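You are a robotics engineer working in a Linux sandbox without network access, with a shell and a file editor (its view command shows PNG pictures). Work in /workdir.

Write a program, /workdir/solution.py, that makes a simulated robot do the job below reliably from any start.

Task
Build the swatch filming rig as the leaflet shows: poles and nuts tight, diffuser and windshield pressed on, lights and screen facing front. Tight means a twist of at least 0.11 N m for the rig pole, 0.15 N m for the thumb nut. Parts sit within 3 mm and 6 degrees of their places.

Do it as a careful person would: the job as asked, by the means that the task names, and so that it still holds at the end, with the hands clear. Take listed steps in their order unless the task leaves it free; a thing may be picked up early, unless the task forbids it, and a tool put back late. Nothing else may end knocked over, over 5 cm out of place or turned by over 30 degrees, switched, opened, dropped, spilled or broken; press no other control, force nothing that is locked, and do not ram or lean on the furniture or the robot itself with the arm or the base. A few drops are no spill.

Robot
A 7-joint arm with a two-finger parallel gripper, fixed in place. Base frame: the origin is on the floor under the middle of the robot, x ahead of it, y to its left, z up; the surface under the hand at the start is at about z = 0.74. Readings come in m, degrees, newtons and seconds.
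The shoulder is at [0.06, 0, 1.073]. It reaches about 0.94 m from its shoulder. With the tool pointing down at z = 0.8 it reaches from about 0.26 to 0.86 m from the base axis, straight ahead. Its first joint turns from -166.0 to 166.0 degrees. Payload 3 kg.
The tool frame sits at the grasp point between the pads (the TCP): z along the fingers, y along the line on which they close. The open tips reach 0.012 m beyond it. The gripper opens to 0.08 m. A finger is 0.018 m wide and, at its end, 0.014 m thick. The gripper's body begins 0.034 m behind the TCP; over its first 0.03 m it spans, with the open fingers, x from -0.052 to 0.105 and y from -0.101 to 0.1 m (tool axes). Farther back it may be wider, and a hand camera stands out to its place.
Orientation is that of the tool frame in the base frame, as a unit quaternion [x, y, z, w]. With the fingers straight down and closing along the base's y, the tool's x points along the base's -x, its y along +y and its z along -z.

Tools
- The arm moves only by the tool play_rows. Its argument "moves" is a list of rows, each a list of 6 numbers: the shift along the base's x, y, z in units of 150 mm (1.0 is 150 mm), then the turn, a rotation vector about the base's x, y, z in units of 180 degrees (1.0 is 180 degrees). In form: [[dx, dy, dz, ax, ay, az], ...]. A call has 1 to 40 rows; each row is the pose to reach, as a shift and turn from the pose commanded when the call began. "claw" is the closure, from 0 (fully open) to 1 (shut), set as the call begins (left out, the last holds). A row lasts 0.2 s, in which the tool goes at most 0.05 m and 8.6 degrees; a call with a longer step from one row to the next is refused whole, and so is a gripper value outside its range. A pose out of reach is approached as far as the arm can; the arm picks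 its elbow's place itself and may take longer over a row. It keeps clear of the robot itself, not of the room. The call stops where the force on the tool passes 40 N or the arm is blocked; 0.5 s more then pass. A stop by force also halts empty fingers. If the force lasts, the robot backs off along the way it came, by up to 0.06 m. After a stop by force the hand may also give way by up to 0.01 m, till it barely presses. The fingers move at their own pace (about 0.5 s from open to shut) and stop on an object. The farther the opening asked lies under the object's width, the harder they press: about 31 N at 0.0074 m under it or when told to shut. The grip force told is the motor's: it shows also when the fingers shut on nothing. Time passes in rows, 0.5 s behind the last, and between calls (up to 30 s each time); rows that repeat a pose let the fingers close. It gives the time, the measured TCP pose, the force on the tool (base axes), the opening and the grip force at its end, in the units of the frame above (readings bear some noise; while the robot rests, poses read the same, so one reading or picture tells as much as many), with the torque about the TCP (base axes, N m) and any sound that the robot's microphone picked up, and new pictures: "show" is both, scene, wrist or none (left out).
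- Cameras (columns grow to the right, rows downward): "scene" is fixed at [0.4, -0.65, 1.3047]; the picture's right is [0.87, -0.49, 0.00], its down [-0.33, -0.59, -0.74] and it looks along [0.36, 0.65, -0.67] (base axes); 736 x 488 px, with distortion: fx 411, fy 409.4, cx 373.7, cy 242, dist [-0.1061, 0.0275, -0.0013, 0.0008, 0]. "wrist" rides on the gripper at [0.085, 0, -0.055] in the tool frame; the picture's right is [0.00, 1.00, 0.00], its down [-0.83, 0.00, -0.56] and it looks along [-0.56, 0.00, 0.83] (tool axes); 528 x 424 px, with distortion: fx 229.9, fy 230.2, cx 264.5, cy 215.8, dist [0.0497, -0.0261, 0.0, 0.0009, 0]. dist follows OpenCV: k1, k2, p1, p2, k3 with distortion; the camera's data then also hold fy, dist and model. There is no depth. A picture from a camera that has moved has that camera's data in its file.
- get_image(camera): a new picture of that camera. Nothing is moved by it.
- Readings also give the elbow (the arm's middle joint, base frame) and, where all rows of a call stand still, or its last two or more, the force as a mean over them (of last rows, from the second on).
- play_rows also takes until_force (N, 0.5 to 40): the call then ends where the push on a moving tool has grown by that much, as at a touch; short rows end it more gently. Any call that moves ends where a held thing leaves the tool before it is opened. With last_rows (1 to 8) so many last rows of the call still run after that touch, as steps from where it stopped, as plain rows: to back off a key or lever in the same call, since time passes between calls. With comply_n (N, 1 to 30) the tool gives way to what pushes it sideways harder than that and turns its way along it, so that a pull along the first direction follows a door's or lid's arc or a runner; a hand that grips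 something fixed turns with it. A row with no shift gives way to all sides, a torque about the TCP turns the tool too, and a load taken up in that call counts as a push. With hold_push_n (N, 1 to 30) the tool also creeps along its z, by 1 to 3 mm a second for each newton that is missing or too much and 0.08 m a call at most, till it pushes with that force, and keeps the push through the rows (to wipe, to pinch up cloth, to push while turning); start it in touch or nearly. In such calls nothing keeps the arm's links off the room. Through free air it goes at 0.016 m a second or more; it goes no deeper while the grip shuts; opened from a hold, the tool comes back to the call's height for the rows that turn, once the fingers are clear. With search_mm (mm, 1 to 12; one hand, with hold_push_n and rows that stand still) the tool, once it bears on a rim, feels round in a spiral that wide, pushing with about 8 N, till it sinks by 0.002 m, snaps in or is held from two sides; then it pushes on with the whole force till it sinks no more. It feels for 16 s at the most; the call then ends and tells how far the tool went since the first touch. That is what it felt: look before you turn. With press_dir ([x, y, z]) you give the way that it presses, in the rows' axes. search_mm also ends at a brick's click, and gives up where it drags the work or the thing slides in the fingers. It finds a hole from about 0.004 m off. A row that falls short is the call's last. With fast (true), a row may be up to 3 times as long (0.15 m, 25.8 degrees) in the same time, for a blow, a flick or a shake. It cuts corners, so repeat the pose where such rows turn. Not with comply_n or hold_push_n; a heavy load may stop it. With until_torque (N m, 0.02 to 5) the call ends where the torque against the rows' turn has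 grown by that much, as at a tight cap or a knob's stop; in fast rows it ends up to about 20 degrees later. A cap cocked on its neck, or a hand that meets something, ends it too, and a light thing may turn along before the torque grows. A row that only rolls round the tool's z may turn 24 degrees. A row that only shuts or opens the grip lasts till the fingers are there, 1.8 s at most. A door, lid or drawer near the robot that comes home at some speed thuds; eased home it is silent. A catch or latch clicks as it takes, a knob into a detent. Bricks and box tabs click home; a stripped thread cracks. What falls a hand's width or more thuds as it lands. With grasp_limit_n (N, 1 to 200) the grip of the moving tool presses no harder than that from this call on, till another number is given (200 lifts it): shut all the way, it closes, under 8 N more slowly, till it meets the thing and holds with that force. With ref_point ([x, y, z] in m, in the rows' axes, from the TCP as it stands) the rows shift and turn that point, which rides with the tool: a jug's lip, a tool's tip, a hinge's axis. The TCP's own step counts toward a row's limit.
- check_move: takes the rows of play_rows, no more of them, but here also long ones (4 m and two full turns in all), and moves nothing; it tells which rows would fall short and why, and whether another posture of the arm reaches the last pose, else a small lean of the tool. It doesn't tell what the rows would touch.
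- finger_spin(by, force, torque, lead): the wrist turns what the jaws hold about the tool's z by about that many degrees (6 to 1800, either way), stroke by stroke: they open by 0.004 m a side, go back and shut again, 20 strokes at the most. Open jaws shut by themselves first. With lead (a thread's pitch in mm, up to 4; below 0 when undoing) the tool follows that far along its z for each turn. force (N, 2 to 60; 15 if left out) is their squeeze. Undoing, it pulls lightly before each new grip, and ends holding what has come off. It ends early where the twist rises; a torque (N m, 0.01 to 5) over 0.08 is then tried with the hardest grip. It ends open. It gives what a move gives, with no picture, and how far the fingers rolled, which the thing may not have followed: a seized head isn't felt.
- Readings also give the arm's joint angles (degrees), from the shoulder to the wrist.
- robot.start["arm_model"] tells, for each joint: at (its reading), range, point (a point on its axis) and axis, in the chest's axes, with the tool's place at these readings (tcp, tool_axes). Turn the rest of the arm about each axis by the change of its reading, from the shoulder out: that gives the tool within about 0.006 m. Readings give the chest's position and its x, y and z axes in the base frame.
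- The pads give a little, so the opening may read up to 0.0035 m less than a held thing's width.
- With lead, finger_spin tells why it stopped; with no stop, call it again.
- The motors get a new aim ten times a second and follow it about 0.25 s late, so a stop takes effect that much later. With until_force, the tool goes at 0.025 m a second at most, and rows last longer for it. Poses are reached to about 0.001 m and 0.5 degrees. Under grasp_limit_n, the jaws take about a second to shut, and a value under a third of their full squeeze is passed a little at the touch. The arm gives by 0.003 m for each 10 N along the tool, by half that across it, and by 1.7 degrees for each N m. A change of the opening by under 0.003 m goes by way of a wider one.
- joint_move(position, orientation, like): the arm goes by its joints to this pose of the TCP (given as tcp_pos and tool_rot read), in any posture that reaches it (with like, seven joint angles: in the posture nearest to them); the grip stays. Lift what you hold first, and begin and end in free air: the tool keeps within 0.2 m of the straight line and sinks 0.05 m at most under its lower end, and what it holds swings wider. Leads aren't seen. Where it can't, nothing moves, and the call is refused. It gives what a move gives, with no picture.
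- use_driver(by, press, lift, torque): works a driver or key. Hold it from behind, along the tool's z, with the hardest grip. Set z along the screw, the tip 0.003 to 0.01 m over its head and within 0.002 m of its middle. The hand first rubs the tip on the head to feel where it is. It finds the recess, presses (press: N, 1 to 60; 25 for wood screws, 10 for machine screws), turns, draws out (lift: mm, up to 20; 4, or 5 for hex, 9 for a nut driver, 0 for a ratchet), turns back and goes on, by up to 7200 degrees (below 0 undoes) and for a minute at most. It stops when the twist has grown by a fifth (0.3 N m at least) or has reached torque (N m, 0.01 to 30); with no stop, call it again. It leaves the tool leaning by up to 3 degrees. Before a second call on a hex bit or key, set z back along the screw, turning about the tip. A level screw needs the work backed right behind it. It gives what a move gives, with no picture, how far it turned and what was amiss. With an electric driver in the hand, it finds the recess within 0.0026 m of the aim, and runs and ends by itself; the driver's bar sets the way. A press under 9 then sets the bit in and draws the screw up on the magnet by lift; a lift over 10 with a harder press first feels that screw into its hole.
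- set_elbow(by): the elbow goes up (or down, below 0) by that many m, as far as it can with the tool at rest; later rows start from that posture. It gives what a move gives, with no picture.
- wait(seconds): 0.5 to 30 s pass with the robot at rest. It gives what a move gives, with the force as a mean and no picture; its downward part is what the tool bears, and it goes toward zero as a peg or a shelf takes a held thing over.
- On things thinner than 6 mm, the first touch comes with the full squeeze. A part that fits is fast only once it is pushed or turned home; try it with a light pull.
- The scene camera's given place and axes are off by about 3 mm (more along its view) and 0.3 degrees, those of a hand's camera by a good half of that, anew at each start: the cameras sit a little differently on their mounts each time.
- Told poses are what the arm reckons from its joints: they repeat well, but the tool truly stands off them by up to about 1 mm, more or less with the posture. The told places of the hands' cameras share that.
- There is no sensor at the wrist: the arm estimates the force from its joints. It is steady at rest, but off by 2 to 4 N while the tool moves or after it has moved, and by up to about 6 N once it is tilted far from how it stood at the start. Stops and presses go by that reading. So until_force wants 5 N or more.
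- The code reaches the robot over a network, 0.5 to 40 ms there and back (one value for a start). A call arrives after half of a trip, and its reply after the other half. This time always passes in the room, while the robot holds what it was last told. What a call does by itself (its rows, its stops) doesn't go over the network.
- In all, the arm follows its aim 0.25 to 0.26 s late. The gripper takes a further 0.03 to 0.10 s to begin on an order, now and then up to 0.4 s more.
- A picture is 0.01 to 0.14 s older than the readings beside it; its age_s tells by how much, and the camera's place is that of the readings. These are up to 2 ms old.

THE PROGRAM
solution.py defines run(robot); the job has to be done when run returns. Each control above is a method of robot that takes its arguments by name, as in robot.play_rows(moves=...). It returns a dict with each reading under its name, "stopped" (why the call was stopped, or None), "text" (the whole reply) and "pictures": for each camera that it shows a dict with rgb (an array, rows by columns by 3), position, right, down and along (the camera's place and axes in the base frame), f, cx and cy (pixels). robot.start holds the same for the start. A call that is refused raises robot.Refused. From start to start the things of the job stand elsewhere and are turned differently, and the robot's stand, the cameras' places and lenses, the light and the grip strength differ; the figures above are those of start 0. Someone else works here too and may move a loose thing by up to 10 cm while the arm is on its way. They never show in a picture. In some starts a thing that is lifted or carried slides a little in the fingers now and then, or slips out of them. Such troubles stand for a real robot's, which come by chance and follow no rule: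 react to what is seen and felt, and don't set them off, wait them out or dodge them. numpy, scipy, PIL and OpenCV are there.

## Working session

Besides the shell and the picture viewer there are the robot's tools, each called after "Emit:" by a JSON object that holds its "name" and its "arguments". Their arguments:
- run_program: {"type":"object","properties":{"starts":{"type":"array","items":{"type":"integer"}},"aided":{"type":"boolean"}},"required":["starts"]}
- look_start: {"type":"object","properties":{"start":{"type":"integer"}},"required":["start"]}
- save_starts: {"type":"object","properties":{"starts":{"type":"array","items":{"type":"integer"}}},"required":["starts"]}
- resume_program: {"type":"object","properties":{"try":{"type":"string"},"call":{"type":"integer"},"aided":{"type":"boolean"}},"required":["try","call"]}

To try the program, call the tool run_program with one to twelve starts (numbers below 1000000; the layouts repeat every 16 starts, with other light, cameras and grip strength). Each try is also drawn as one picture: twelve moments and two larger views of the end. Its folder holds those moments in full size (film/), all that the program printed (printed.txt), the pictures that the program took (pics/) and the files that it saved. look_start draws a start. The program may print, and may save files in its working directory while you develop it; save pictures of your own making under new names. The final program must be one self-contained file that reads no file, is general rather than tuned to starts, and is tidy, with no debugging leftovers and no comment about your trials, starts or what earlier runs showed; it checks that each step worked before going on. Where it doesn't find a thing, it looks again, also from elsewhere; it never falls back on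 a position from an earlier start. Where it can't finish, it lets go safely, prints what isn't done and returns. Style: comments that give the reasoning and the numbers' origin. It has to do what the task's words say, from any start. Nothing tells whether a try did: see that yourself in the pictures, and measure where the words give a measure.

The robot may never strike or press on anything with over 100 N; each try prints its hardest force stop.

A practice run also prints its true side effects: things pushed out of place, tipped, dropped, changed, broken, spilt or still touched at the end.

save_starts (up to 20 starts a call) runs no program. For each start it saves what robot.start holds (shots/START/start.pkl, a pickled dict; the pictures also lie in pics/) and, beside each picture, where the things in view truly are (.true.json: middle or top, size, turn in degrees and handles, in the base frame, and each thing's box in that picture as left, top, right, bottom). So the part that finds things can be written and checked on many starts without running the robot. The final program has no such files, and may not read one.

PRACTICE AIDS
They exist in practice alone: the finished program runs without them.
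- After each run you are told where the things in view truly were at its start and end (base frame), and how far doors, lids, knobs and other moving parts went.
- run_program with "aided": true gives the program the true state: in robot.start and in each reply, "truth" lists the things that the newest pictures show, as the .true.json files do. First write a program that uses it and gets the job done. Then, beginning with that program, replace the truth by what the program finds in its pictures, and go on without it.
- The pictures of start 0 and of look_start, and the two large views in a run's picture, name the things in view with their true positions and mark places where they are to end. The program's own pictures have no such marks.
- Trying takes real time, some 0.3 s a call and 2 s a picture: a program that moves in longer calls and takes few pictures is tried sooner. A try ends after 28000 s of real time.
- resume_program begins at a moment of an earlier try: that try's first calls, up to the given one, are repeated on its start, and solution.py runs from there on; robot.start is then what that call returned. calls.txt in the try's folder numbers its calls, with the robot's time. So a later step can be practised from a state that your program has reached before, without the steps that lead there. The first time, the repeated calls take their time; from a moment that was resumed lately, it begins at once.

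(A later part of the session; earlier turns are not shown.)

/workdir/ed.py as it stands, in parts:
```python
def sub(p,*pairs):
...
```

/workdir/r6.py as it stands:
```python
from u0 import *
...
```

```bash
cd /workdir; cat src/b_parts.py; cat src/dev1.py; cat mk1.sh
```

```text
# ----------------------------------------------------------------------------- the kit
# Sizes are measured on close pictures of the parts. A part's x runs to the right and its y to
# the back as the leaflet draws it, z up from its lowest face; the two rings have z along the
# direction in which they shine.

# Where a part may be pinched: closing axis, width there, points between the pads, reluctance.
Grip = namedtuple("Grip", "axis width anchors cost", defaults=[0.0])
# How a part may be found: the axis that points up, and how high it stands in which holder.
Rest = namedtuple("Rest", "up height holder", defaults=[0.0, None])


class Kind(Shape):
    """A kind of part.

    steady: how it may be set down. tips: how it comes to rest if let go leaning so far to one side.
    rough: turns that the shutting fingers may give it, with the width that they then span. turns: in how
    many turns about z it fits alike. sunk: fingers keep above this z. dislike: what a grasp costs extra,
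    given the tool's pose in the part's frame. telltale: the side with print or a hole, if little else
    tells its top from its bottom.
    """

    def __init__(self, name, *solids, rests=(Rest(Z),), steady=(), tips=(), grips=(), rough=(), turns=1, sunk=-99,
                 dislike=lambda tool: 0, telltale=None, **more):
        super().__init__(*solids, **more)
        self.name, self.rests, self.steady, self.grips, self.rough = name, rests, steady, grips, rough
        self.tips, self.sunk, self.dislike, self.telltale = tips, sunk, dislike, telltale
        self.alike = np.array([turn(Z, 360 * k / turns) for k in range(turns)])

    def resting(self, up, height=0.0):
        """Its pose when it rests over the base frame's origin with the given axis up."""
        pose = turn(X, 180) if up[2] < -0.999 else turn(unit(np.cross(up, Z)), angle(up, Z))
        x, y, _ = carry(pose, self.middle)
        return shift(-x, -y, TABLE + height - carry(pose, self.points)[:, 2].min()) @ pose


def rests(*ups):
    return [Rest(up) for up in ups]


DECK = 24.0                     # height of the foot's top
STUD_X, STUD_Y = 95.0, 30.0     # the foot's two studs
POLE_BODY = 75.0
BAR_TOP = 16.0
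SOCKET_X = 60.0                 # the bar's outer sockets; a third lies between them
PEG, PEG_LENGTH = 11.4, 12.0    # the square peg of the microphone and both lights
RING_PEG_END = 147.0            # from the ring light's centre
RING_FACE, GROOVE = 16.0, 3.0
DIFFUSER_RADIUS = 59.0
ROUND = 24                      # the turns in which a round part is tried

PARTS_BLOCK = Shape(Box((-83, 27), 44, (-6, 12.5), "wood", 2.0))
FILTER_HOLDER = Shape(Box(60, 40, (-4, 15), "wood", 2.0))
PHONE_STAND = Shape(Box(100, 56, (-6, 20.5), "wood", 2.0))
REMOTE_HOLDER = Kind("remote's holder", Box(50, 40, (-4, 12), "wood", 2.0), turns=2)

FOOT = Kind(
    "rig foot", Box(230, 120, (0, DECK), "dark", 1.0),
    *[Round([(3, DECK), (3, 32), (2.2, 33)], at=(x, STUD_Y)) for x in (-STUD_X, STUD_X)],
    marks=[rim(62, 25, (0, 20, DECK - 0.5)), rim(76, 11, (0, -40, DECK - 0.5)), rim(32, 12, (80, -30, DECK - 0.5))],
    step=6)
POLE = Kind(
    "rig pole", Round([(11, 0), (11, POLE_BODY)], "metal"), Round([(3, POLE_BODY), (3, 98), (2, 99)]),
    rests=rests(Z, X), steady=[Z], turns=ROUND, grips=[Grip(Y, 22, [66 * Z, 52 * Z])])
BATTERY = Kind(
    "battery pack", Box(60, 23, (0, 34), "white", 2.5), rests=rests(Z, Y, X), steady=[Z], turns=2,
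    tips=[(Z, 15, Y), (Y, 15, -Z)], grips=[Grip(Y, 23, [20 * Z]), Grip(X, 60, [20 * Z], 0.5)], telltale=Z)
BAR = Kind(
    "cross bar", Box(220, 26, (0, BAR_TOP), "dark", 1.0),
    marks=[rim(12.5, 12.5, (x, 0, BAR_TOP - 0.5)) for x in (-SOCKET_X, 0, SOCKET_X)],
    rough=[(nudged(np.eye(4), 0, by * X, -13 * np.sign(by) * Y), 26) for by in (-10, -5, 5, 10)],
    rests=rests(Z, Y), steady=[Z], turns=2,
    grips=[Grip(Y, 26, [8 * Z]), *[Grip(Y, 26, [(-x, 0, 8), (x, 0, 8)], cost) for x, cost in ((30, 1), (60, 5))]])
NUT = Kind(
    "thumb nut", Round([(12.7, 0), (12.7, 15.8)], "red", bevel=1.0), rests=rests(Z, X), steady=[Z], turns=ROUND,
    tips=[(Z, 30, X), (X, 15, -Z)], grips=[Grip(Y, 25.5, [7.5 * Z])], telltale=-Z)
# How the microphone's peg is turned is seen in the hand, unless the camera leans over its head.
MICROPHONE = Kind(
    "microphone", Box(PEG, PEG, (0, PEG_LENGTH), bevel=0.5), Round([(10.4, PEG_LENGTH), (10.4, 45)], "blue", bevel=1.2),
    Round([(7.9, 45), (7.9, 64), (5.5, 69)], "metal"), rests=rests(Z, X), steady=[Z], turns=4,
    grips=[Grip(turn(Z, by)[:3, 0], 20.8, [34 * Z]) for by in range(0, 90, 15)],
    dislike=lambda tool: 8 * (tool[2, 0] > 0.01))
FILL_LIGHT = Kind(
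    "fill light", Box(PEG, PEG, (0, PEG_LENGTH), bevel=0.5), Round([(8.5, PEG_LENGTH), (8.5, 30)]),
    Box(39.6, (-8.2, 13.8), (30, 70), "dark", 1.0),
    *[Box((20 * side, 23 * side), (-16, 2), (30, 70), "dark", 0.4) for side in (-1, 1)],
    *[Box((16.3 * side, 20 * side), (-16, -13), (30, 70), "dark", 0.4) for side in (-1, 1)],
    Box(40, (-16, -8), (30, 33), "dark", 0.4), decals=[Box(34, (-9, -7), (33, 67), "diodes")],
    rests=[Rest(Z, 6, PARTS_BLOCK), *rests(-Y, Y, X, -X, -Z, Z)], steady=[-Y, Y, Z], tips=[(-Y, 15, -Z)],
    grips=[Grip(X, 46, [(0, -6, 54)]), Grip(Y, 30, [(x, -1.1, 54) for x in (-12, 12)], 12)])
FILTER = Kind(
    "colour filter", Box(38, 3, (0, 50), "orange", 0.3), rests=[Rest(Z, 4, FILTER_HOLDER), Rest(Y)], steady=[Y],
    turns=2, grips=[Grip(Y, 3, [42 * Z]), Grip(X, 38, [42 * Z, 49 * Z], 2.0)])
WINDSHIELD = Kind(
    "foam windshield", Round([(12, 0), (14.1, 3), (14.6, 17), (14.2, 28.5), (11, 33.7), (1, 35.5)], "pink"),
    rests=rests(Z, X), steady=[Z], tips=[(Z, 15, X)], turns=ROUND, grips=[Grip(Y, 28, [17 * Z])], telltale=-Z)
# The ring light's face lies at the bottom of a groove, which takes the diffuser with 1 mm of play.
RING_LIGHT = Kind(
    "ring light", Round([(62, 0), (62, RING_FACE + GROOVE)], "dark", bore=60.7, bevel=0),
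    Round([(40.2, 0), (40.2, RING_FACE + GROOVE)], "dark", bore=38, bevel=0),
    Round([(60.3, RING_FACE), (60.3, RING_FACE + 0.5)], "cream", bore=40.6, bevel=0),
    Round([(61, 0), (61, RING_FACE)], "dark", bore=40),
    Box(22, (PEG_LENGTH - RING_PEG_END, -60), (0, RING_FACE), "dark"),
    Box(PEG, (-RING_PEG_END, PEG_LENGTH - RING_PEG_END), (8 - PEG / 2, 8 + PEG / 2), bevel=0.5),
    creases=False, sought=("dark", "cream"), rests=rests(Z, -Z), steady=[Z, -Z],
    grips=[Grip(X, 22, [(0, -78, 8), (0, -90, 8)]), Grip(X, 24, [(-50, 0, 9), (50, 0, 9)], 2.0)],
    dislike=lambda tool: max(abs(tool[2, 3] - 8) - 7, 0))
RING_STEM = Shape(*RING_LIGHT.solids[4:], creases=False)
DIFFUSER = Kind(
    "diffuser ring", Round([(DIFFUSER_RADIUS, 0), (DIFFUSER_RADIUS, 11)], "milky", bore=41), steady=[Z], turns=ROUND,
    sunk=GROOVE, grips=[Grip(X, 18, [(50, 0, 6.3), (50, 0, 7.3)])], dislike=lambda tool: angle(tool[:3, 2], -Z) / 4)
REMOTE = Kind(
    "shutter remote", Box(30, 9.5, (0, 50), "yellow", 2.5), decals=[Box(15, 10, (26, 42), "dark"), Box(9, 10, (11, 20))],
    rests=[Rest(Z), Rest(Z, 4, REMOTE_HOLDER), *rests(Y, X)], steady=[Z], turns=2,
    rough=[(turn(Z, by), 32) for by in (-40, -20, 20, 40)],
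    grips=[Grip(X, 30, [36 * Z, 47 * Z]), Grip(Y, 9.5, [40 * Z], 1.0)])
PHONE = Kind(
    "phone", Box(74, 9, (0, 146), "teal", 3.0), decals=[Box(70, (-5, -4), (3, 143), "dark")], sought=("dark", "teal"),
    rests=[Rest(Z, 6, PHONE_STAND), *rests(-Y, Y, Z)], steady=[Z, -Y],
    grips=[Grip(X, 74, [125 * Z, 105 * Z, 80 * Z]), Grip(Y, 9, [125 * Z], 1.0)])
# The leaflet is a board that leans back by 30 degrees. It is found by its dark last picture.
LEAFLET = Shape(Box(420, (0, 3), (-1, 304), bevel=0), step=8)
LEAFLET_PICTURE = Kind("leaflet", Box((61, 191), (-0.3, 0), (11.5, 78.5), "dark", 0),
                       sought=("dark", "red", "teal", "pink"), rests=[Rest(turn(X, 30)[:3, 2], 17)])

# One step of the leaflet. seat: the part's place in the foot's frame. guides: what it has to
# meet. entry: how far it slides from the first touch to its seat. torque: how tight, in N m.
Step = namedtuple("Step", "name kind seat guides entry torque", defaults=[0.0])
BAR_SEAT = shift(0, STUD_Y, DECK + POLE_BODY)
SOCKET = BAR_SEAT @ shift(0, 0, BAR_TOP - PEG_LENGTH)
RING_SEAT = SOCKET @ shift(0, RING_FACE / 2, RING_PEG_END) @ turn(X, 90)
RING_LEAN = 8.5                 # how far the ring light can lean in its socket and still rest there
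# The leaflet's panels, in order. Within a panel the order is free; the low part had best come
# first, as the tall ones would be in the hand's way.
PANELS = [
    [Step("battery pack", BATTERY, shift(0, 20, 12), ["foot"], 12),
     Step("left pole", POLE, shift(-STUD_X, STUD_Y, DECK), ["foot"], 9, 0.11),
     Step("right pole", POLE, shift(STUD_X, STUD_Y, DECK), ["foot"], 9, 0.11)],
    [Step("cross bar", BAR, BAR_SEAT, ["left pole", "right pole"], 24)],
    [Step("left nut", NUT, BAR_SEAT @ shift(-STUD_X, 0, BAR_TOP), ["left pole", "cross bar"], 8, 0.15),
     Step("right nut", NUT, BAR_SEAT @ shift(STUD_X, 0, BAR_TOP), ["right pole", "cross bar"], 8, 0.15)],
    [Step("fill light", FILL_LIGHT, SOCKET @ shift(SOCKET_X, 0, 0), ["cross bar"], PEG_LENGTH),
     Step("microphone", MICROPHONE, SOCKET @ shift(-SOCKET_X, 0, 0), ["cross bar"], PEG_LENGTH)],
    [Step("colour filter", FILTER, SOCKET @ shift(SOCKET_X, -10.5, 33), ["fill light"], 37),
     Step("windshield", WINDSHIELD, SOCKET @ shift(-SOCKET_X, 0, 44), ["microphone"], 24)],
    [Step("ring light", RING_LIGHT, RING_SEAT, ["cross bar"], PEG_LENGTH)],
    [Step("diffuser", DIFFUSER, RING_SEAT @ shift(0, 0, RING_FACE), ["ring light"], GROOVE)],
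    [Step("shutter remote", REMOTE, shift(80, -30, 8), ["foot"], 16),
     Step("phone", PHONE, shift(0, -40, 6), ["foot"], 18)]]
STEPS = [step for panel in PANELS for step in panel]
PANEL_OF = {step.name: number for number, panel in enumerate(PANELS) for step in panel}

import pickle,time,traceback,os
np.set_printoptions(precision=2,suppress=True,linewidth=200)
KINDS={k.name:k for k in list(globals().values()) if isinstance(k,Kind)}
SHAPES={n:k for n,k in list(globals().items()) if isinstance(k,Shape) and n.isupper()}
NAME={id(k):n for n,k in SHAPES.items()}
def brief(r):
    skip=('joint angles','elbow','chest','joints allow','tool_rot','moment','grip_force','tcp_pos','t:')
    return ' | '.join(l[:110] for l in r['text'].split('\n') if not l.startswith(skip)).replace('wrist_force','F').replace('finger_gap','gap').replace('the force on the tool changed by as much as was asked; the commanded pose now lies on the','FORCE')
class Spy:
    def __init__(s,robot): s.r=robot; s.start=robot.start; s.Refused=robot.Refused; s.n=0; s.truth=robot.start.get('truth') or []; s.pic=None
    def __getattr__(s,n):
        def call(**k):
            s.n+=1
            try: r=getattr(s.r,n)(**k)
            except s.Refused as e: print('   !',s.n,n,'REFUSED',e); raise
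            if n=='get_image': s.truth=r.get('truth') or []; s.pic=r['pictures'][k['camera']]
            elif r['stopped'] and 'as was asked' not in r['text'] and n!='finger_spin' or 'heard' in r['text'] or 'reach' in r['text']: print('   !',s.n,n,brief(r))
            return r
        return call
_fit=fit
QUIET=[0]
def fit(bodies,views,*a,**k):
    m=_fit(bodies,views,*a,**k)
    if not QUIET[0]: print('   fit',NAME.get(id(bodies[0].shape)),len(bodies),len(views),m)
    return m
def quiet(f):
    def g(*a,**k):
        QUIET[0]+=1
        try: return f(*a,**k)
        finally: QUIET[0]-=1
    return g
slide_in_hand=quiet(slide_in_hand); settle=quiet(settle); Builder.lean_on_rig=quiet(Builder.lean_on_rig)
_find=Search.find
def find(s,kind,others,props):
    QUIET[0]+=1; r,f=_find(s,kind,others,props); QUIET[0]-=1; print('  FIND',kind.name,len(s.views),'%.2f'%r,f and (f[0].middle.round(),round(bearing(f[0].pose[:3,0])),f[0].pose[2,:3].round(2),len(f))); return r,f
Search.find=find
class Dev(Builder):
    last={}
    def look(s):
        v=super().look(); c=dict(s.robot.pic); c.update(n=s.robot.n,joints=s.arm.joints,tool=s.arm.pose,gap=s.arm.gap,truth=s.robot.truth,mount=s.mount.told@s.mount.error,told=s.mount.told,held=s.held and (NAME[id(s.held.shape)],s.held.pose),bodies=[(NAME[id(b.shape)],b.pose) for b in s.bodies()],by=traceback.extract_stack()[-2].name)
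        c['rgb']=cv2.imencode('.png',np.ascontiguousarray(c['rgb']))[1]; pickle.dump(c,open('shots.pkl','ab'))
        if s.held:
            b=Body(s.held.shape,s.arm.pose@s.held.pose); t=s.near(b)
            if t: print('   look',s.robot.n,'held true-est',(1000*np.array(t['centre'])-b.middle)@s.arm.pose[:3,:3],'tilt',t['tilt'],'est %.0f'%angle(b.pose[:3,2],Z),'gap %.1f'%s.arm.gap)
        for t in s.robot.truth:
            L=s.last.setdefault(t['name'],[]); p=1000*np.array(t['centre'])
            if not(s.held and s.held.shape.name==t['name']) and min([norm(p-q) for q in L]+[norm(p-b.middle) for n,b in s.rig.items() if n!='foot']+[99])>8:
                if len(L)>=1+(t['name'] in('rig pole','thumb nut')): print('  TRUE MOVE',s.robot.n,t['name'],L[-1],p,t['tilt'],'tcp',s.arm.pose[:3,3].round())
                L.append(p)
        return v
    def near(s,b):
        T=[t for t in s.robot.truth if t['name']==b.shape.name]
        return min(T,key=lambda t:norm(1000*np.array(t['centre'])-b.middle)) if T else None
    def note(s,tag,goal):
        if tag=='slid': return
        if tag=='on': return print('   on rig',s.robot.n,goal[0],np.array(goal[1]),goal[2])
        if tag=='peg':
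            t=s.near(goal)
            if t:
                print('   peg',s.robot.n,'true',t['yaw']%90,'est %.0f'%(bearing(goal.pose[:3,0])%90))
            return
        if s.held: s.kind=s.held.shape; print('  ',tag,s.robot.n,*difference(goal,s.arm.pose@s.held.pose),brief(s.arm.reply))
        if tag=='down' and s.robot.truth: s.look()
        if tag!='spin':
            b=Body(s.kind,goal); t=s.near(b); f=s.near(s.foot); R=s.foot.pose[:3,:3]
            if t: print('  ',tag,'true-goal',(1000*np.array(t['centre'])-b.middle)@R,t['yaw'],t['tilt'],f and ('foot',(1000*np.array(f['centre'])-s.foot.middle)@R,f['yaw'],f['tilt']))
    def confirm(s,part,view):
        sh=np.mgrid[-4:5:2,-4:5:2,:1].reshape(3,-1).T
        print('   confirm',s.robot.n,*['%s%s=%.0f'%('*'*(b is part),NAME[id(b.shape)][:5].lower(),100*rate(b,[view],s.bodies(),sh).max()) for b in [s.foot,*s.loose] if s.in_plain_view(b,view,400)])
        super().confirm(part,view)
    def approach(s,part,plan):
        T=part.pose@plan.tool; print(' pick',part.shape.name,s.robot.n,'cost %.1f tilt %.0f gap %.0f'%(plan.cost,angle(T[:3,2],-Z),plan.gap),plan.tool[:3,3].round(),plan.posture.round(),plan.way,plan.target is not None and plan.target[:3,3].round())
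        super().approach(part,plan)
    def advance(s,steps):
        s.save(); print('STEP',steps[0].name,s.robot.n,s.arm.reply['t'],time.ctime()[11:19],flush=True)
        if steps[0].name==STOP: raise KeyboardInterrupt
        super().advance(steps)
    troubles=0
    def recover(s):
        s.save(); print('RECOVER',s.robot.n); s.troubles+=1
        if s.troubles>PATIENCE: raise KeyboardInterrupt
        super().recover()
    def save(s):
        def e(b): return b and (NAME[id(b.shape)],b.pose)
        pickle.dump(dict(n=s.robot.n,told=s.mount.told,error=s.mount.error,rig={n:e(b) for n,b in s.rig.items()},seats=s.seats,loose=list(map(e,s.loose)),fix=list(map(e,s.fixtures)),held=e(s.held),width=s.width,borders=s.borders,clutter=s.clutter,aim=s.arm.aim,hanging=s.hanging,joints=s.arm.joints,kin=s.kinematics.__dict__),open('state%d.pkl'%s.robot.n,'wb'))
    def restore(s,p):
        def e(x): return x and Body(SHAPES[x[0]],x[1])
        d=pickle.load(open(p,'rb')); s.robot.n=d['n']; s.mount.told,s.mount.error=d['told'],d['error']; s.arm.aim=d['aim']; s.kinematics.__dict__=d['kin']
        s.rig={n:e(x) for n,x in d['rig'].items()}; s.seats=d['seats']; s.loose=list(map(e,d['loose'])); s.fixtures=list(map(e,d['fix'])); s.borders,s.clutter,s.held,s.width=d['borders'],d['clutter'],e(d['held']),d['width']; s.surveyed=True; s.hanging=d.get('hanging',False)
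def run(robot):
    robot=Spy(robot)
    if RESUME: robot.start={**pickle.load(open('/workdir/shots/0/start.pkl','rb')),**{k:v for k,v in robot.start.items() if k!='pictures'}}
    b=Dev(robot)
    try:
        b.restore(RESUME) if RESUME else b.survey()
        b.save(); print('mount',b.mount.error[:3,3],rotvec(b.mount.error),len(b.clutter),robot.n,time.ctime()[11:19])
        HOOK(b)
        b.build()
        b.save(); print('DONE',robot.n,time.ctime()[11:19])
    except BaseException: print(traceback.format_exc())
    print(' '*2500)
PATIENCE=4; RESUME=None; STOP=None; CHEAT=False; HOOK=lambda b:None
cat src/a_geom.py src/b_parts.py src/c_view.py src/d_arm.py src/e_plan.py src/f_find.py src/g_build.py src/dev1.py - > solution.py
```

```bash
cd /workdir; cat u0.py w9.py v2.py p2.sh lg.sh ed.py; cat r6.py
```

```text
from devlib import *; import time,os
from mont import mont,up
PARTS=['a_geom','b_parts','c_view','d_arm','e_plan']+(['f_find'] if os.path.exists('src/f_find.py') else [])
G=load(*PARTS); globals().update(G)
np.set_printoptions(precision=2,suppress=True,linewidth=200)
KINDS={k.name:k for k in G.values() if isinstance(k,Kind)}
SHAPES={n:k for n,k in G.items() if isinstance(k,Shape) and n.isupper()}
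NAME={id(k):n for n,k in SHAPES.items()}
W2=pickle.load(open('worlds2.pkl','rb'))
def world(i): return [Body(SHAPES[n],p) for n,p in W2[i%16][0]]
def survey(st,cal=True):
    S=loadall(SURV[st]); V=[]; m=None
    for c in S:
        if c['tag']=='scene': v=View(c,Mount(c,np.eye(4)),np.eye(4))
        else:
            T=told_pose(dict(tcp_pos=c['tcp'],tool_rot=c['rot'])); m=m or Mount(c,T); v=View(c,m,T,[Body(hand_in_view(80),T)])
        v.tag=c['tag']; v.truth=c['truth']; V.append(v)
    if cal:
        p=f'/tmp/mount{st}.npy'
        if os.path.exists(p): m.error[:]=np.load(p)
        else: calibrate([b for b in world(st) if b.shape is FOOT],[v for v in V if v.tag in('high','low')]); np.save(p,m.error)
    return V
def build_views(run):
    out=[]
    for c in loadall(f'runs/{run.replace("_","_start")}/shots.pkl'):
        m=Mount(c,c['tool']); m.told=c['mount']
        cov=[Body(hand_in_view(round(c['gap'])),c['tool'])]+([Body(SHAPES[c['held'][0]],c['tool']@c['held'][1])] if c['held'] else [])
        v=View(c,m,c['tool'],cov); v.n=c['n']; v.truth=c['truth']; v.bodies=[Body(SHAPES[n],p) for n,p in c['bodies']]; v.held=c['held'] and cov[1]; out.append(v)
    return out
def face(v,pose,o,ex,ey,xr,yr,s=6,grid=10,gamma=.6):
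    A,B=np.meshgrid(np.arange(xr[0],xr[1],1/s),np.arange(yr[1],yr[0],-1/s))
    P=carry(pose,np.array(o)+A[...,None]*ex+B[...,None]*ey)
    im=(np.clip(cv2.remap(v.rgb,v.project(P),None,cv2.INTER_CUBIC)*.85,0,1)**gamma*255).astype(np.uint8)
    for x in range(int(np.ceil(xr[0]/grid))*grid,xr[1],grid):
        for y in range(int(np.ceil(yr[0]/grid))*grid,yr[1],grid): cv2.drawMarker(im,(int((x-xr[0])*s),int((yr[1]-y)*s)),(0,255,0),0,4)
        cv2.putText(im,str(x),(int((x-xr[0])*s)-8,12),0,0.35,(0,255,255))
    for y in range(int(np.ceil(yr[0]/grid))*grid,yr[1],grid): cv2.putText(im,str(y),(0,int((yr[1]-y)*s)+4),0,0.35,(0,255,255))
    return im
def plan_view(B,bo=(),cl=np.zeros((0,3)),c=None,half=560,s=0.6,label=''):
    c=[b for b in B if b.shape is FOOT][0].middle if c is None else c; n=int(2*half*s); im=np.full((n,n,3),255,np.uint8)
    def px(P): return np.c_[(c[1]-P[:,1]+half)*s,(c[0]-P[:,0]+half)*s].astype(int)
    def put(P,f):
        P=P[np.argsort(P[:,2])]
        for p,z in zip(px(P),P[:,2]): cv2.circle(im,(int(p[0]),int(p[1])),1,f(min((z-740)/160,1)),-1)
    put(np.concatenate([b.points for b in B]),lambda h:(int(170-170*h),int(170-170*h),int(170+85*h)))
    put(cl,lambda h:(255,int(200-200*h),0)); put(np.array([[60,0,900.]]),lambda h:(0,160,0))
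    for nn,o in bo:
        p=px(np.array([nn*o+k*2000*np.cross(Z,nn) for k in(-1,1)])); cv2.line(im,tuple(map(int,p[0])),tuple(map(int,p[1])),(0,160,0))
    cv2.putText(im,label,(4,16),0,.6,(0,0,0)); return im
def state(p):
    d=pickle.load(open('runs/'+p.replace('_','_start').replace(':','/state')+'.pkl','rb')); e=lambda x:Body(SHAPES[x[0]],x[1])
    K=Kinematics.__new__(Kinematics); K.__dict__=d['kin']
    return [e(x) for x in [*d['rig'].values(),*d['loose'],*d['fix']]],d['borders'],d['clutter'],K
import glob
def last_state(i):
    r=sorted(glob.glob(f'runs/02[78]_start{48+i}'))[-1]; n=min(int(p.split('state')[1][:-4]) for p in glob.glob(r+'/state*.pkl') if not pickle.load(open(p,'rb'))['held'])
    return state(r[5:].replace('_start','_')+f':{n}')
def built(i,upto):
    B,bo,cl,K=last_state(i); foot=B[0]
    for s in STEPS[:upto]:
        c=[b for b in B if b.shape is s.kind and not hasattr(b,'done')]
        if not c: c=[Body(s.kind,None)]; B+=c
        c[0].pose=foot.pose@s.seat; c[0].done=1
    return B,bo,cl,K
from u0 import *
import sys
ims=[]
for st,name in [a.split('=') for a in sys.argv[1:]]:
    B,bo,cl,K=state(st); step=[s for s in STEPS if s.name.startswith(name)][0]
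    foot=[b for b in B if b.shape is FOOT][0]; part=[b for b in B if b.shape is step.kind][-1]
    r=Room(K,[b for b in B if b is not part],bo,cl); goal=foot.pose@step.seat@shift(8*(step.kind is DIFFUSER)*Z)
    a=r.grasp_costs(step.kind,part.pose,True)[0]; b=r.grasp_costs(step.kind,goal,False,bool(step.torque))[0]
    t=time.time(); p=plan_transfer(r,part,goal,bool(step.torque))
    print(st,name,part.middle.round(),part.pose[2,:3].round(),'pick',a.min(),np.isfinite(a).sum(),'place',b.min(),np.isfinite(b).sum(),'plan',p.cost,p.target is not None and p.target[:3].round(1).tolist(),p.way,'%.0fs'%(time.time()-t),'foot',foot.middle.round(),round(bearing(foot.pose[:3,0])),'was',world(int(st[4:6]))[0].middle.round())
    ims.append(plan_view(B,bo,cl,half=520,s=.42,label=st)[...,::-1])
mont(ims,'pics/a.png',2)
# offline: the Builder's own planning from a saved state; args layout:first_step
from u0 import *
exec(open('src/g_build.py').read(),G)
for a in sys.argv[1:]:
    i,first=map(int,a.split(':')); t=time.time()
    B,bo,cl,K=built(i,first); b=G['Builder'].__new__(G['Builder']); foot=B[0]
    b.kinematics,b.borders,b.clutter,b.squeeze,b.laid_aside=K,bo,cl,0,[]
    b.rig={'foot':foot}; done=[x for x in B if hasattr(x,'done')]
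    for s in STEPS[:first]: b.rig[s.name]=min([x for x in done if x.shape is s.kind],key=lambda x:norm(x.pose-foot.pose@s.seat).sum())
    kinds=[s.kind for s in STEPS]; b.loose=[x for x in B if x.shape in kinds and x not in done]; b.fixtures=[x for x in B[1:] if x.shape not in kinds]
    out=f'{i}:'
    for _ in range(40):
        left=[s for s in STEPS if s.name not in b.rig]
        if not left: break
        b.take_stock=lambda *a:None
        try: p,s,part=b.plan_next([s for s in left if PANEL_OF[s.name]==PANEL_OF[left[0].name]])
        except Trouble as e: out+=f' !!{e}'; break
        out+=' %s %.1f'%(NAME[id(part.shape)][:4].lower(),p.cost)+('r%.0fw%.0f'%(norm(rotvec(p.grasp@inv(p.tool))),p.width) if p.grasp is not None and not np.allclose(p.grasp,p.tool) else '')+'q'*(b.squeeze//2)+'/%.0f'%angle((part.pose@p.tool)[:3,2],-Z)
        if p.way is not None: part.pose=shift(p.way-5*unit(p.way))@part.pose; out+='S'
        elif p.target is not None: part.pose=p.target; out+='>'
        else: part.pose=foot.pose@s.seat; b.loose.remove(part); b.rig[s.name]=part
    print(out,'%.0fs'%(time.time()-t),flush=True)
export OMP_NUM_THREADS=1 OPENBLAS_NUM_THREADS=1; python3 $1 $2 > o1.txt 2>&1 & python3 $1 $3 > o2.txt 2>&1; wait; cat o1.txt o2.txt
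# usage: lg.sh run_start from to [grep]
sed -n "/${2:-.}/,/${3:-ZZZ}/p" runs/$(echo $1 | sed 's/_/_start/')/printed.txt | grep -v '^  File\|^    [a-z~^ ]\|^ *$' | grep -E "${4:-.}" | sed 's/  */ /g; s/ sd .*//; s/t: [0-9.]* | p: [^|]*| //; s/F: [^|]*| mean force/mF/; s/stopped in row/row/; s/FORCE ro/FORCE/; s/array//; s/\(gap [0-9]*\..\)[0-9]*/\1/' | cut -c1-${5:-170}
def sub(p,*pairs):
    p='/workdir/src/'+p+'.py'; s=open(p).read()
    for a,b in zip(pairs[::2],pairs[1::2]):
        if isinstance(a,tuple):
            i=s.index(a[0]); j=s.index(a[1],i) if a[1] else len(s); s=s[:i]+b+s[j:]
        else:
            assert s.count(a)==1,(p,a,s.count(a)); s=s.replace(a,b)
    open(p,'w').write(s)
from u0 import *
import resource
mem('import')
import u0; S=[c for c in loadall('runs/037_start85/shots.pkl') if c['n']<42]; u0.loadall=lambda p:S; mem('load')
V=build_views('037_85'); B,bo,cl,K=state('037_85:49'); L=[b for b in B if b.shape is LEAFLET]; mem(len(V))
table_borders(V[:12],L[0],B[0]); mem('borders')
known=[B[0],*L]
for k in (RING_LIGHT,BAR,PHONE,FILL_LIGHT,DIFFUSER):
    r,f=Search(V,bo,L).find(k,known,[]); known+=f; mem((k.name,r,f[0].middle,bearing(f[0].pose[:3,0])))
other_things(V,B,bo); mem('clutter')
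part=known[2]; plan_transfer(Room(K,[b for b in B if b.shape is not RING_LIGHT],bo,cl),part,B[0].pose@RING_SEAT,False); mem('plan')
Room(K,B,bo,cl).viewpoint(thinned(part.points,50),V[-1:],80,B); mem('viewpoint')
```

```bash
cd /workdir; PYTHONPATH=. python3 - <<'E'
from ed import sub
sub('f_find',"*[180] * (sector == 360 and kind.telltale is None))","*[180] * bool(sector == 360 and kind.telltale is None))")
E
time python3 r6.py; cat src/c_view.py
```

```text
import 96 ['48016'] 1s
load 294 ['91880'] 2s
20 294 ['125868'] 2s
borders 294 ['173968'] 3s
('ring light', np.float64(0.5483881052732207), array([414.71, 621.46, 749.61]), np.float64(-44.89069748770576)) 302 ['228572'] 8s
('cross bar', np.float64(0.5107635499111456), array([573.97, 488.9 , 747.91]), np.float64(136.0384546225083)) 303 ['228572'] 10s
('phone', np.float64(0.46620275356097096), array([793.09, 311.53, 819.02]), np.float64(-38.14479267975146)) 341 ['228572'] 25s
('fill light', np.float64(0.5433414548287878), array([692.71, 287.05, 780.98]), np.float64(-42.263694866637934)) 341 ['228572'] 36s
('diffuser ring', np.float64(0.5436057798559626), array([302.15, 756.98, 745.63]), np.float64(-9.32150231110692e-10)) 341 ['228572'] 37s
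clutter 341 ['228572'] 39s
plan 341 ['228592'] 40s
viewpoint 341 ['228592'] 42s


# ----------------------------------------------------------------------------- pictures

class Mount:
    """Where a camera sits on its carrier (the tool or the base): as told, and the error found in that."""

    def __init__(self, picture, carrier):
        told = shift(1000 * np.asarray(picture["position"]))
        axes = np.array([picture[name] for name in ("right", "down", "along")], float).T
        told[:3, :3] = Rotation.from_matrix(axes).as_matrix()
        self.told, self.error = inv(carrier) @ told, np.eye(4)


class View:
    """One picture. Its place is reckoned from the tool's pose, so that eye and hand share one error."""

    def __init__(self, picture, mount, carrier, covers=()):
        self.mount, self.carrier, self.covers = mount, carrier, list(covers)
        self.focal = np.array([picture["f"], picture.get("fy", picture["f"])])
        self.centre = np.array([picture["cx"], picture["cy"]])
        self.dist = picture.get("dist", np.zeros(5))
        rgb = np.asarray(picture["rgb"], np.float32)
        self.size = np.array(rgb.shape[1::-1])
        few = cv2.blur(rgb, (5, 5))[:2 * len(rgb) // 3:4, ::4].reshape(-1, 3)
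        level = few.min(1)
        self.rgb = rgb / np.median(few[level >= np.percentile(level, 70)], 0)

    def tone(self):
        smooth = cv2.GaussianBlur(self.rgb, None, 0.9) + 0.03
        return np.log(np.dstack([smooth.mean(2), smooth[..., :2] / smooth[..., 1:]]))

    def unhidden(self):
        """An image that is 0 at the picture's border and where the hand is in the way, else 1."""
        return np.pad(1 - self.silhouette(self.covers)[2:-2, 2:-2], 2)

    def from_hand(self):
        """The same picture placed in the tool's frame, in which a held part keeps still."""
        view = copy.copy(self)
        view.carrier, view.covers = np.eye(4), [Body(self.covers[0].shape, np.eye(4))]
        return view

    def silhouette(self, bodies):
        pixels = np.mgrid[1:self.size[0]:3, 1:self.size[1]:3].T.astype(np.float32)
        rays = cv2.undistortPoints((pixels.reshape(-1, 1, 2) - self.centre) / self.focal, np.eye(3), np.array(self.dist))
        far = carry(self.pose, 3000 * np.c_[rays[:, 0], np.ones(len(rays))]).reshape(*pixels.shape[:2], 3)
        hit = sum((body.blocks(self.eye, far, 2) for body in bodies), np.zeros(pixels.shape[:2])) > 0
        return cv2.resize(hit.astype(np.float32), self.size)

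    @property
    def pose(self):
        return self.carrier @ self.mount.told @ self.mount.error

    @property
    def eye(self):
        return self.pose[:3, 3]

    def project(self, points):
        """Pixels of base-frame points (OpenCV's lens model); far off the picture if out of view."""
        local = carry(inv(self.pose), points)
        depth = np.maximum(local[..., 2], 1e-3)
        x, y = np.clip(local[..., 0] / depth, -9, 9), np.clip(local[..., 1] / depth, -9, 9)
        k1, k2, p1, p2, k3 = self.dist
        r = x * x + y * y
        gain = 1 + r * (k1 + r * (k2 + r * k3))
        bent = np.stack([x * gain + 2 * p1 * x * y + p2 * (r + 2 * x * x),
                         y * gain + 2 * p2 * x * y + p1 * (r + 2 * y * y)], -1)
        return np.where(r[..., None] < 2.6, bent * self.focal + self.centre, -999).astype(np.float32)

    def sees(self, points, others=(), margin=3):
        pixels = self.project(points)
        seen = ((pixels > margin) & (pixels < self.size - 1 - margin)).all(-1)
        for body in [*self.covers, *others]:
            if seen.any():
                seen[seen] = ~body.blocks(self.eye, points[seen] + 3 * unit(self.eye - points[seen]), 1.2)
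        return seen

    def sample(self, points, image):
        return read_off(image, self.project(points))


def read_off(image, pixels):
    values = cv2.remap(image, pixels.reshape(len(pixels), -1, 2), None, cv2.INTER_LINEAR,
                       borderMode=cv2.BORDER_REPLICATE)
    return values.reshape(pixels.shape[:-1] + image.shape[2:])


class Edges:
    """How the colour changes across a body's strokes, up to reach pixels to either side."""

    STEP = 0.5

    def __init__(self, body, views, others, reach):
        self.offsets = np.arange(-reach, reach + 0.01, self.STEP)
        columns = []
        for index, view in enumerate(views):
            points, across, fade, outer = body.shape.outline(carry(inv(body.pose), view.eye))
            points, across = carry(body.pose, points), across @ body.pose[:3, :3].T
            seen = view.sees(points, [other for other in others if other is not body]).all(1)
            if seen.any():
                points, across = points[seen], across[seen]
                pixel = 1 / np.maximum(norm(view.project(points + across) - view.project(points)).mean(1), 0.05)
                line = points[:, :, None] + across[:, :, None] * np.outer(pixel, self.offsets)[:, None, :, None]
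                columns.append((points.mean(1), unit(across.mean(1)), outer[seen], pixel,
                                np.full(len(points), index), view.sample(line, view.rgb).mean(1), fade[seen]))
        self.count = sum(len(column[0]) for column in columns)
        if self.count:
            self.points, self.across, self.outer, self.pixel, self.view, colours, fade = (
                np.concatenate(column) for column in zip(*columns))
            slope = ndimage.gaussian_filter1d(colours, 0.6 / self.STEP, 1, order=1, mode="nearest")
            steep = norm(slope) / np.sqrt(3)
            least = steep * np.where(fade.any(1), 0.1, 1)[:, None]
            self.slope = np.clip(dot(slope, fade[:, None]), least, steep) / self.STEP

    def strength(self):
        # A step of 2 % of the table's brightness per pixel is about where grain ends.
        return self.slope ** 2 / (self.slope ** 2 + 0.02 ** 2)

    def nearest(self, width):
        """Offset (pixels) and strength of the likeliest step within about width of each stroke."""
        before, here, after = self.slope[:, :-2], self.slope[:, 1:-1], self.slope[:, 2:]
        likely = here * ((here >= before) & (here > after)) * np.exp(-0.5 * (self.offsets[1:-1] / width) ** 2)
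        best = (np.arange(self.count), likely.argmax(1))
        bend = np.maximum(2 * here[best] - before[best] - after[best], 1e-9)
        between = np.clip((after[best] - before[best]) / (2 * bend), -0.5, 0.5)
        return self.offsets[1:-1][best[1]] + between * self.STEP, self.strength()[:, 1:-1][best] * (likely[best] > 0)

    def support(self, moves):
        """How well a step is borne out where each stroke gets to by each of its moves (pixels)."""
        leading = self.slope / (ndimage.maximum_filter1d(self.slope, 13, 1) + 1e-9)
        peaks = self.strength() * np.sqrt(leading) * (self.slope == ndimage.maximum_filter1d(self.slope, 3, 1))
        # A pixel's doubt in the picture, and 0.7 mm in the model.
        doubt = 0.7 + (0.7 / self.pixel[:, None]) ** 2
        near = np.max([np.roll(peaks, lag, 1) * np.exp(-0.5 * (lag * self.STEP) ** 2 / doubt) for lag in range(-6, 7)], 0)
        index = np.rint((moves - self.offsets[0]) / self.STEP).astype(int) + 1
        return np.take_along_axis(np.pad(near, ((0, 0), (1, 1))), np.clip(index, 0, len(self.offsets) + 1), 1)

    def levers(self, about, axes=np.eye(3)):
        """Pixels that each stroke moves per mm of shift and per degree of turn about a point."""
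        spin = np.radians(np.cross(self.points - about, self.across))
        return np.hstack([self.across @ axes, spin @ axes]) / self.pixel[:, None]

    def pulls(self, width):
        """Offsets with their weights for least squares."""
        offset, strength = self.nearest(width)
        return offset, strength * np.where(self.outer, 1, 0.2) / (1 + (2 * offset / width) ** 2) ** 2 / 0.4 ** 2


def fit(bodies, views, slack, others=(), axes=np.eye(3), about=None, widths=(4, 2.5, 1.5, 1.2, 1.0)):
    """Moves bodies as one onto their edges; returns how far they went.

    slack says how far they may be off. Both are 3 shifts and 3 turns along the given axes.
    """
    about = np.mean([body.middle for body in bodies], 0) if about is None else about
    prior = np.diag(1 / np.maximum(np.array(slack, float), 1e-3) ** 2)
    starts, moved = [body.pose for body in bodies], np.zeros(6)
    for width in widths:
        normal, pull = prior.copy(), -prior @ moved
        for view in views:
            sums = np.zeros((6, 7))
            for body in bodies:
                edges = Edges(body, [view], [*bodies, *others], np.ceil(2 * width) + 2)
                if edges.count:
                    offset, weight = edges.pulls(width)
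                    levers = edges.levers(about + axes @ moved[:3], axes)
                    sums += levers.T * weight @ np.c_[levers, offset]
            # However many edges a picture has, it tells no more than is known of its camera's pose.
            doubt = np.repeat([0.15 + norm(view.eye - about) / 1000, 0.07], 3) ** 2
            sums = np.linalg.solve(np.eye(6) + sums[:, :6] * doubt, sums)
            normal, pull = normal + sums[:, :6], pull + sums[:, 6]
        moved += np.linalg.solve(normal, pull)
        for body, start in zip(bodies, starts):
            body.pose = nudged(start, axes @ moved[:3], axes @ moved[3:], about)
    return moved


def peg_turn(microphone, views):
    """By how much the microphone's square peg is turned, in pictures taken from one place.

    The peg is small and shiny, so steps either way count, and all may be off by 2 pixels.
    """
    view, run, half = views[0], spread(-5, 5, 0.5)[:, None], PEG / 2 - 0.2
    points, along = np.r_[half * X + run * Y, half * (X + Y) + (run + 6) * Z], np.repeat([Y, Z], len(run), 0)
    images = [np.sqrt(cv2.GaussianBlur(view.rgb.mean(2), None, 0.7)) for view in views]
    moves = np.mgrid[-2:2.1:0.5, -2:2.1:0.5].reshape(2, -1).T.astype(np.float32)
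    barrel = Body(Shape(MICROPHONE.solids[1]), microphone.pose)

    def score(by):
        sides = microphone.pose @ turn(Z, by) @ MICROPHONE.alike
        here, on = (carry_each(sides, these).transpose(0, 2, 1) for these in (points, points + along))
        hidden = Body(MICROPHONE, sides[0]).blocks(view.eye, here + unit(view.eye - here), -0.4)
        seen = ~hidden & ~barrel.blocks(view.eye, here, 0.8)
        pixels = view.project(here) + moves[:, None, None]
        across = unit(view.project(on) - view.project(here))[..., ::-1] * np.float32([0.7, -0.7])
        steps = seen * [read_off(image, pixels + across) - read_off(image, pixels - across) for image in images]
        edges = (steps / np.hypot(steps, 0.03)).reshape(len(images), len(moves), 8, -1).sum(3)
        return (np.abs(edges).sum((0, 2)) * np.exp(-dot(moves, moves) / 40)).max() / np.sqrt(seen.sum() + 1)

    return max(range(-44, 46, 2), key=score)


def calibrate(bodies, views, widths=(5, 3, 2, 1.5, 1.0, 1.0)):
    """Corrects the camera's mount, in place, so that resting bodies agree between the views."""
    mount = views[0].mount.error
    for width in widths:
        size = 6 + 6 * len(bodies)
        stiffness = 1 / np.array([2, 2, 3, 0.2, 0.2, 0.2] + [50, 50, 0.5, 0.1, 0.1, 20] * len(bodies)) ** 2
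        moved = np.zeros(size)
        moved[:6] = np.r_[mount[:3, 3], rotvec(mount)]
        normal, pull = np.diag(stiffness), np.zeros(size)
        for k, body in enumerate(bodies, 1):
            moved[6 * k + 2:6 * k + 5] = body.pose[2, 3] - TABLE, *np.degrees(np.cross(Z, body.pose[:3, 2]))[:2]
            for view in views:
                edges = Edges(body, [view], bodies, np.ceil(2 * width) + 2)
                if edges.count:
                    offset, weight = edges.pulls(width)
                    levers = np.zeros((edges.count, size))
                    levers[:, :6] = -edges.levers(view.eye, view.pose[:3, :3])
                    levers[:, 6 * k:6 * k + 6] = edges.levers(body.middle)
                    normal += levers.T * weight @ levers
                    pull += levers.T @ (weight * offset)
        step = np.linalg.solve(normal, pull - stiffness * moved).reshape(-1, 2, 3)
        mount[:] = mount @ shift(step[0, 0]) @ turn(step[0, 1])
        for body, (offset, rotation) in zip(bodies, step[1:]):
            body.pose = nudged(body.pose, offset, rotation, body.middle)
real	0m39.468s
user	0m40.515s
sys	0m1.439s
```

```bash
cd /workdir; python3 w9.py 037_88:283=cross
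```

```text
037_88:283 cross [ 766. -118.  748.] [ 0. -0.  1.] pick inf 0 place 0.021967416488017047 560 plan inf False None 5s foot [609. -39. 755.] -84 was [612. -39. 756.]
```

View /workdir/pics/a.png

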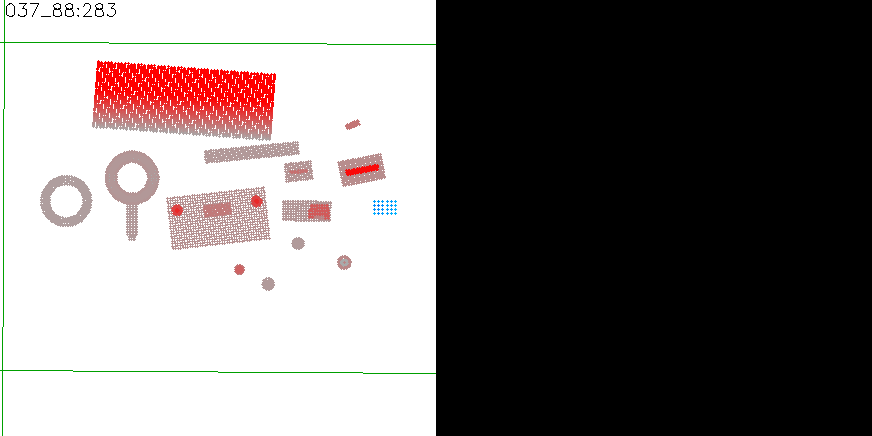

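```bash
cd /workdir; grep -H "TRUE MOVE" runs/02[5-9]*/printed.txt runs/03*/printed.txt | sed 's/runs.//; s/.printed.txt: *TRUE MOVE//; s/  */ /g; s/\.[0-9]*//g' | awk '!s[$1 $3 $4]++' | cut -c1-120 | head -50
```

```text
026_start48 97 battery pack [ 434 -335 757] [478 -16 769] 0 tcp [478 -16 806]
026_start48 127 rig pole [618 302 789] [563 -59 814] 0 tcp [562 -59 855]
026_start48 274 cross bar [730 -24 748] [473 -25 847] 0 tcp [483 -29 879]
026_start48 307 thumb nut [ 437 -156 747] [560 -64 863] 0 tcp [561 -58 897]
026_start48 390 fill light [ 616 -209 781] [419 -1 878] 0 tcp [419 1 931]
026_start50 95 battery pack [816 96 757] [489 361 769] 0 tcp [489 361 806]
026_start50 132 rig pole [242 617 789] [418 295 814] 0 tcp [418 295 857]
026_start50 206 cross bar [650 531 748] [199 540 748] 0 tcp [189 539 786]
026_start50 307 thumb nut [524 215 747] [418 295 863] 0 tcp [418 294 895]
026_start50 374 fill light [695 301 781] [521 412 878] 0 tcp [524 409 926]
026_start51 69 rig foot [ 427 -122 756] [ 430 -142 756] 0 tcp [417 -68 787]
026_start51 97 battery pack [ 546 -552 757] [ 519 -541 751] 90 tcp [ 546 -551 1060]
026_start51 132 rig pole [493 175 789] [ 331 -127 814] 0 tcp [ 332 -127 869]
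026_start59 79 rig pole [493 211 789] [602 102 814] 0 tcp [601 102 857]
026_start59 144 phone [ 728 -310 819] [ 380 -460 813] 0 tcp [ 350 -443 875]
027_start48 94 battery pack [ 434 -335 757] [476 -16 769] 0 tcp [483 -18 805]
027_start48 129 rig pole [618 302 789] [562 -59 814] 0 tcp [562 -59 858]
027_start48 200 cross bar [730 -24 748] [473 -26 847] 0 tcp [483 -30 879]
027_start48 233 thumb nut [ 437 -156 747] [562 -59 863] 0 tcp [562 -58 898]
027_start48 299 fill light [ 616 -209 781] [417 -5 878] 0 tcp [417 -3 931]
027_start48 333 microphone [ 482 -273 774] [529 -48 877] 0 tcp [529 -48 906]
027_start48 364 colour filter [ 686 -213 769] [421 4 901] 0 tcp [420 4 953]
027_start48 399 foam windshield [ 638 -315 757] [529 -47 905] 0 tcp [533 -46 935]
027_start48 436 ring light [629 201 749] [472 -25 948] 90 tcp [436 20 993]
027_start48 480 diffuser ring [801 383 745] [477 -14 990] 90 tcp [ 474 -21 1067]
027_start48 513 shutter remote [ 736 -471 765] [418 58 773] 0 tcp [425 74 812]
027_start48 550 phone [ 804 -288 819] [497 40 819] 0 tcp [505 60 892]
027_start50 81 battery pack [816 96 757] [488 360 769] 0 tcp [487 360 806]
027_start50 114 rig pole [242 617 789] [418 295 814] 0 tcp [418 295 857]
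027_start50 183 cross bar [650 531 748] [480 366 847] 0 tcp [488 374 880]
027_start50 215 thumb nut [524 215 747] [417 295 863] 0 tcp [418 294 896]
027_start50 280 fill light [695 301 781] [519 411 878] 0 tcp [523 407 931]
027_start50 316 microphone [367 424 774] [440 321 877] 0 tcp [440 321 905]
027_start50 350 colour filter [800 399 769] [527 405 901] 0 tcp [534 413 954]
027_start50 384 foam windshield [643 211 757] [440 321 905] 0 tcp [440 321 935]
027_start50 497 ring light [456 649 749] [323 499 749] 0 tcp [351 500 788]
027_start51 66 rig foot [ 427 -122 756] [ 433 -159 756] 0 tcp [421 -87 797]
027_start51 104 battery pack [ 546 -552 757] [ 429 -139 769] 0 tcp [ 429 -138 806]
027_start51 135 rig pole [493 175 789] [ 334 -143 814] 0 tcp [ 334 -143 871]
027_start51 232 cross bar [ 705 -122 748] [ 428 -129 847] 0 tcp [ 434 -126 882]
027_start51 257 thumb nut [ 452 -317 747] [ 464 -421 747] 0 tcp [ 351 -207 1060]
027_start59 79 rig pole [493 211 789] [602 102 814] 0 tcp [602 102 857]
027_start59 143 phone [ 728 -310 819] [ 380 -460 813] 0 tcp [ 380 -460 879]
027_start59 176 battery pack [ 836 -311 757] [460 381 757] 0 tcp [460 369 792]
027_start59 233 cross bar [740 17 748] [719 20 748] 0 tcp [741 17 784]
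027_start59 308 thumb nut [ 502 -219 747] [601 103 863] 0 tcp [601 102 896]
027_start59 374 fill light [ 612 -246 781] [635 -47 878] 0 tcp [629 -48 931]
027_start59 408 microphone [436 46 774] [607 70 877] 0 tcp [607 70 905]
027_start59 443 colour filter [ 685 -202 769] [626 -50 901] 0 tcp [625 -50 952]
027_start59 475 foam windshield [ 551 -315 757] [607 70 905] 0 tcp [607 70 935]
```

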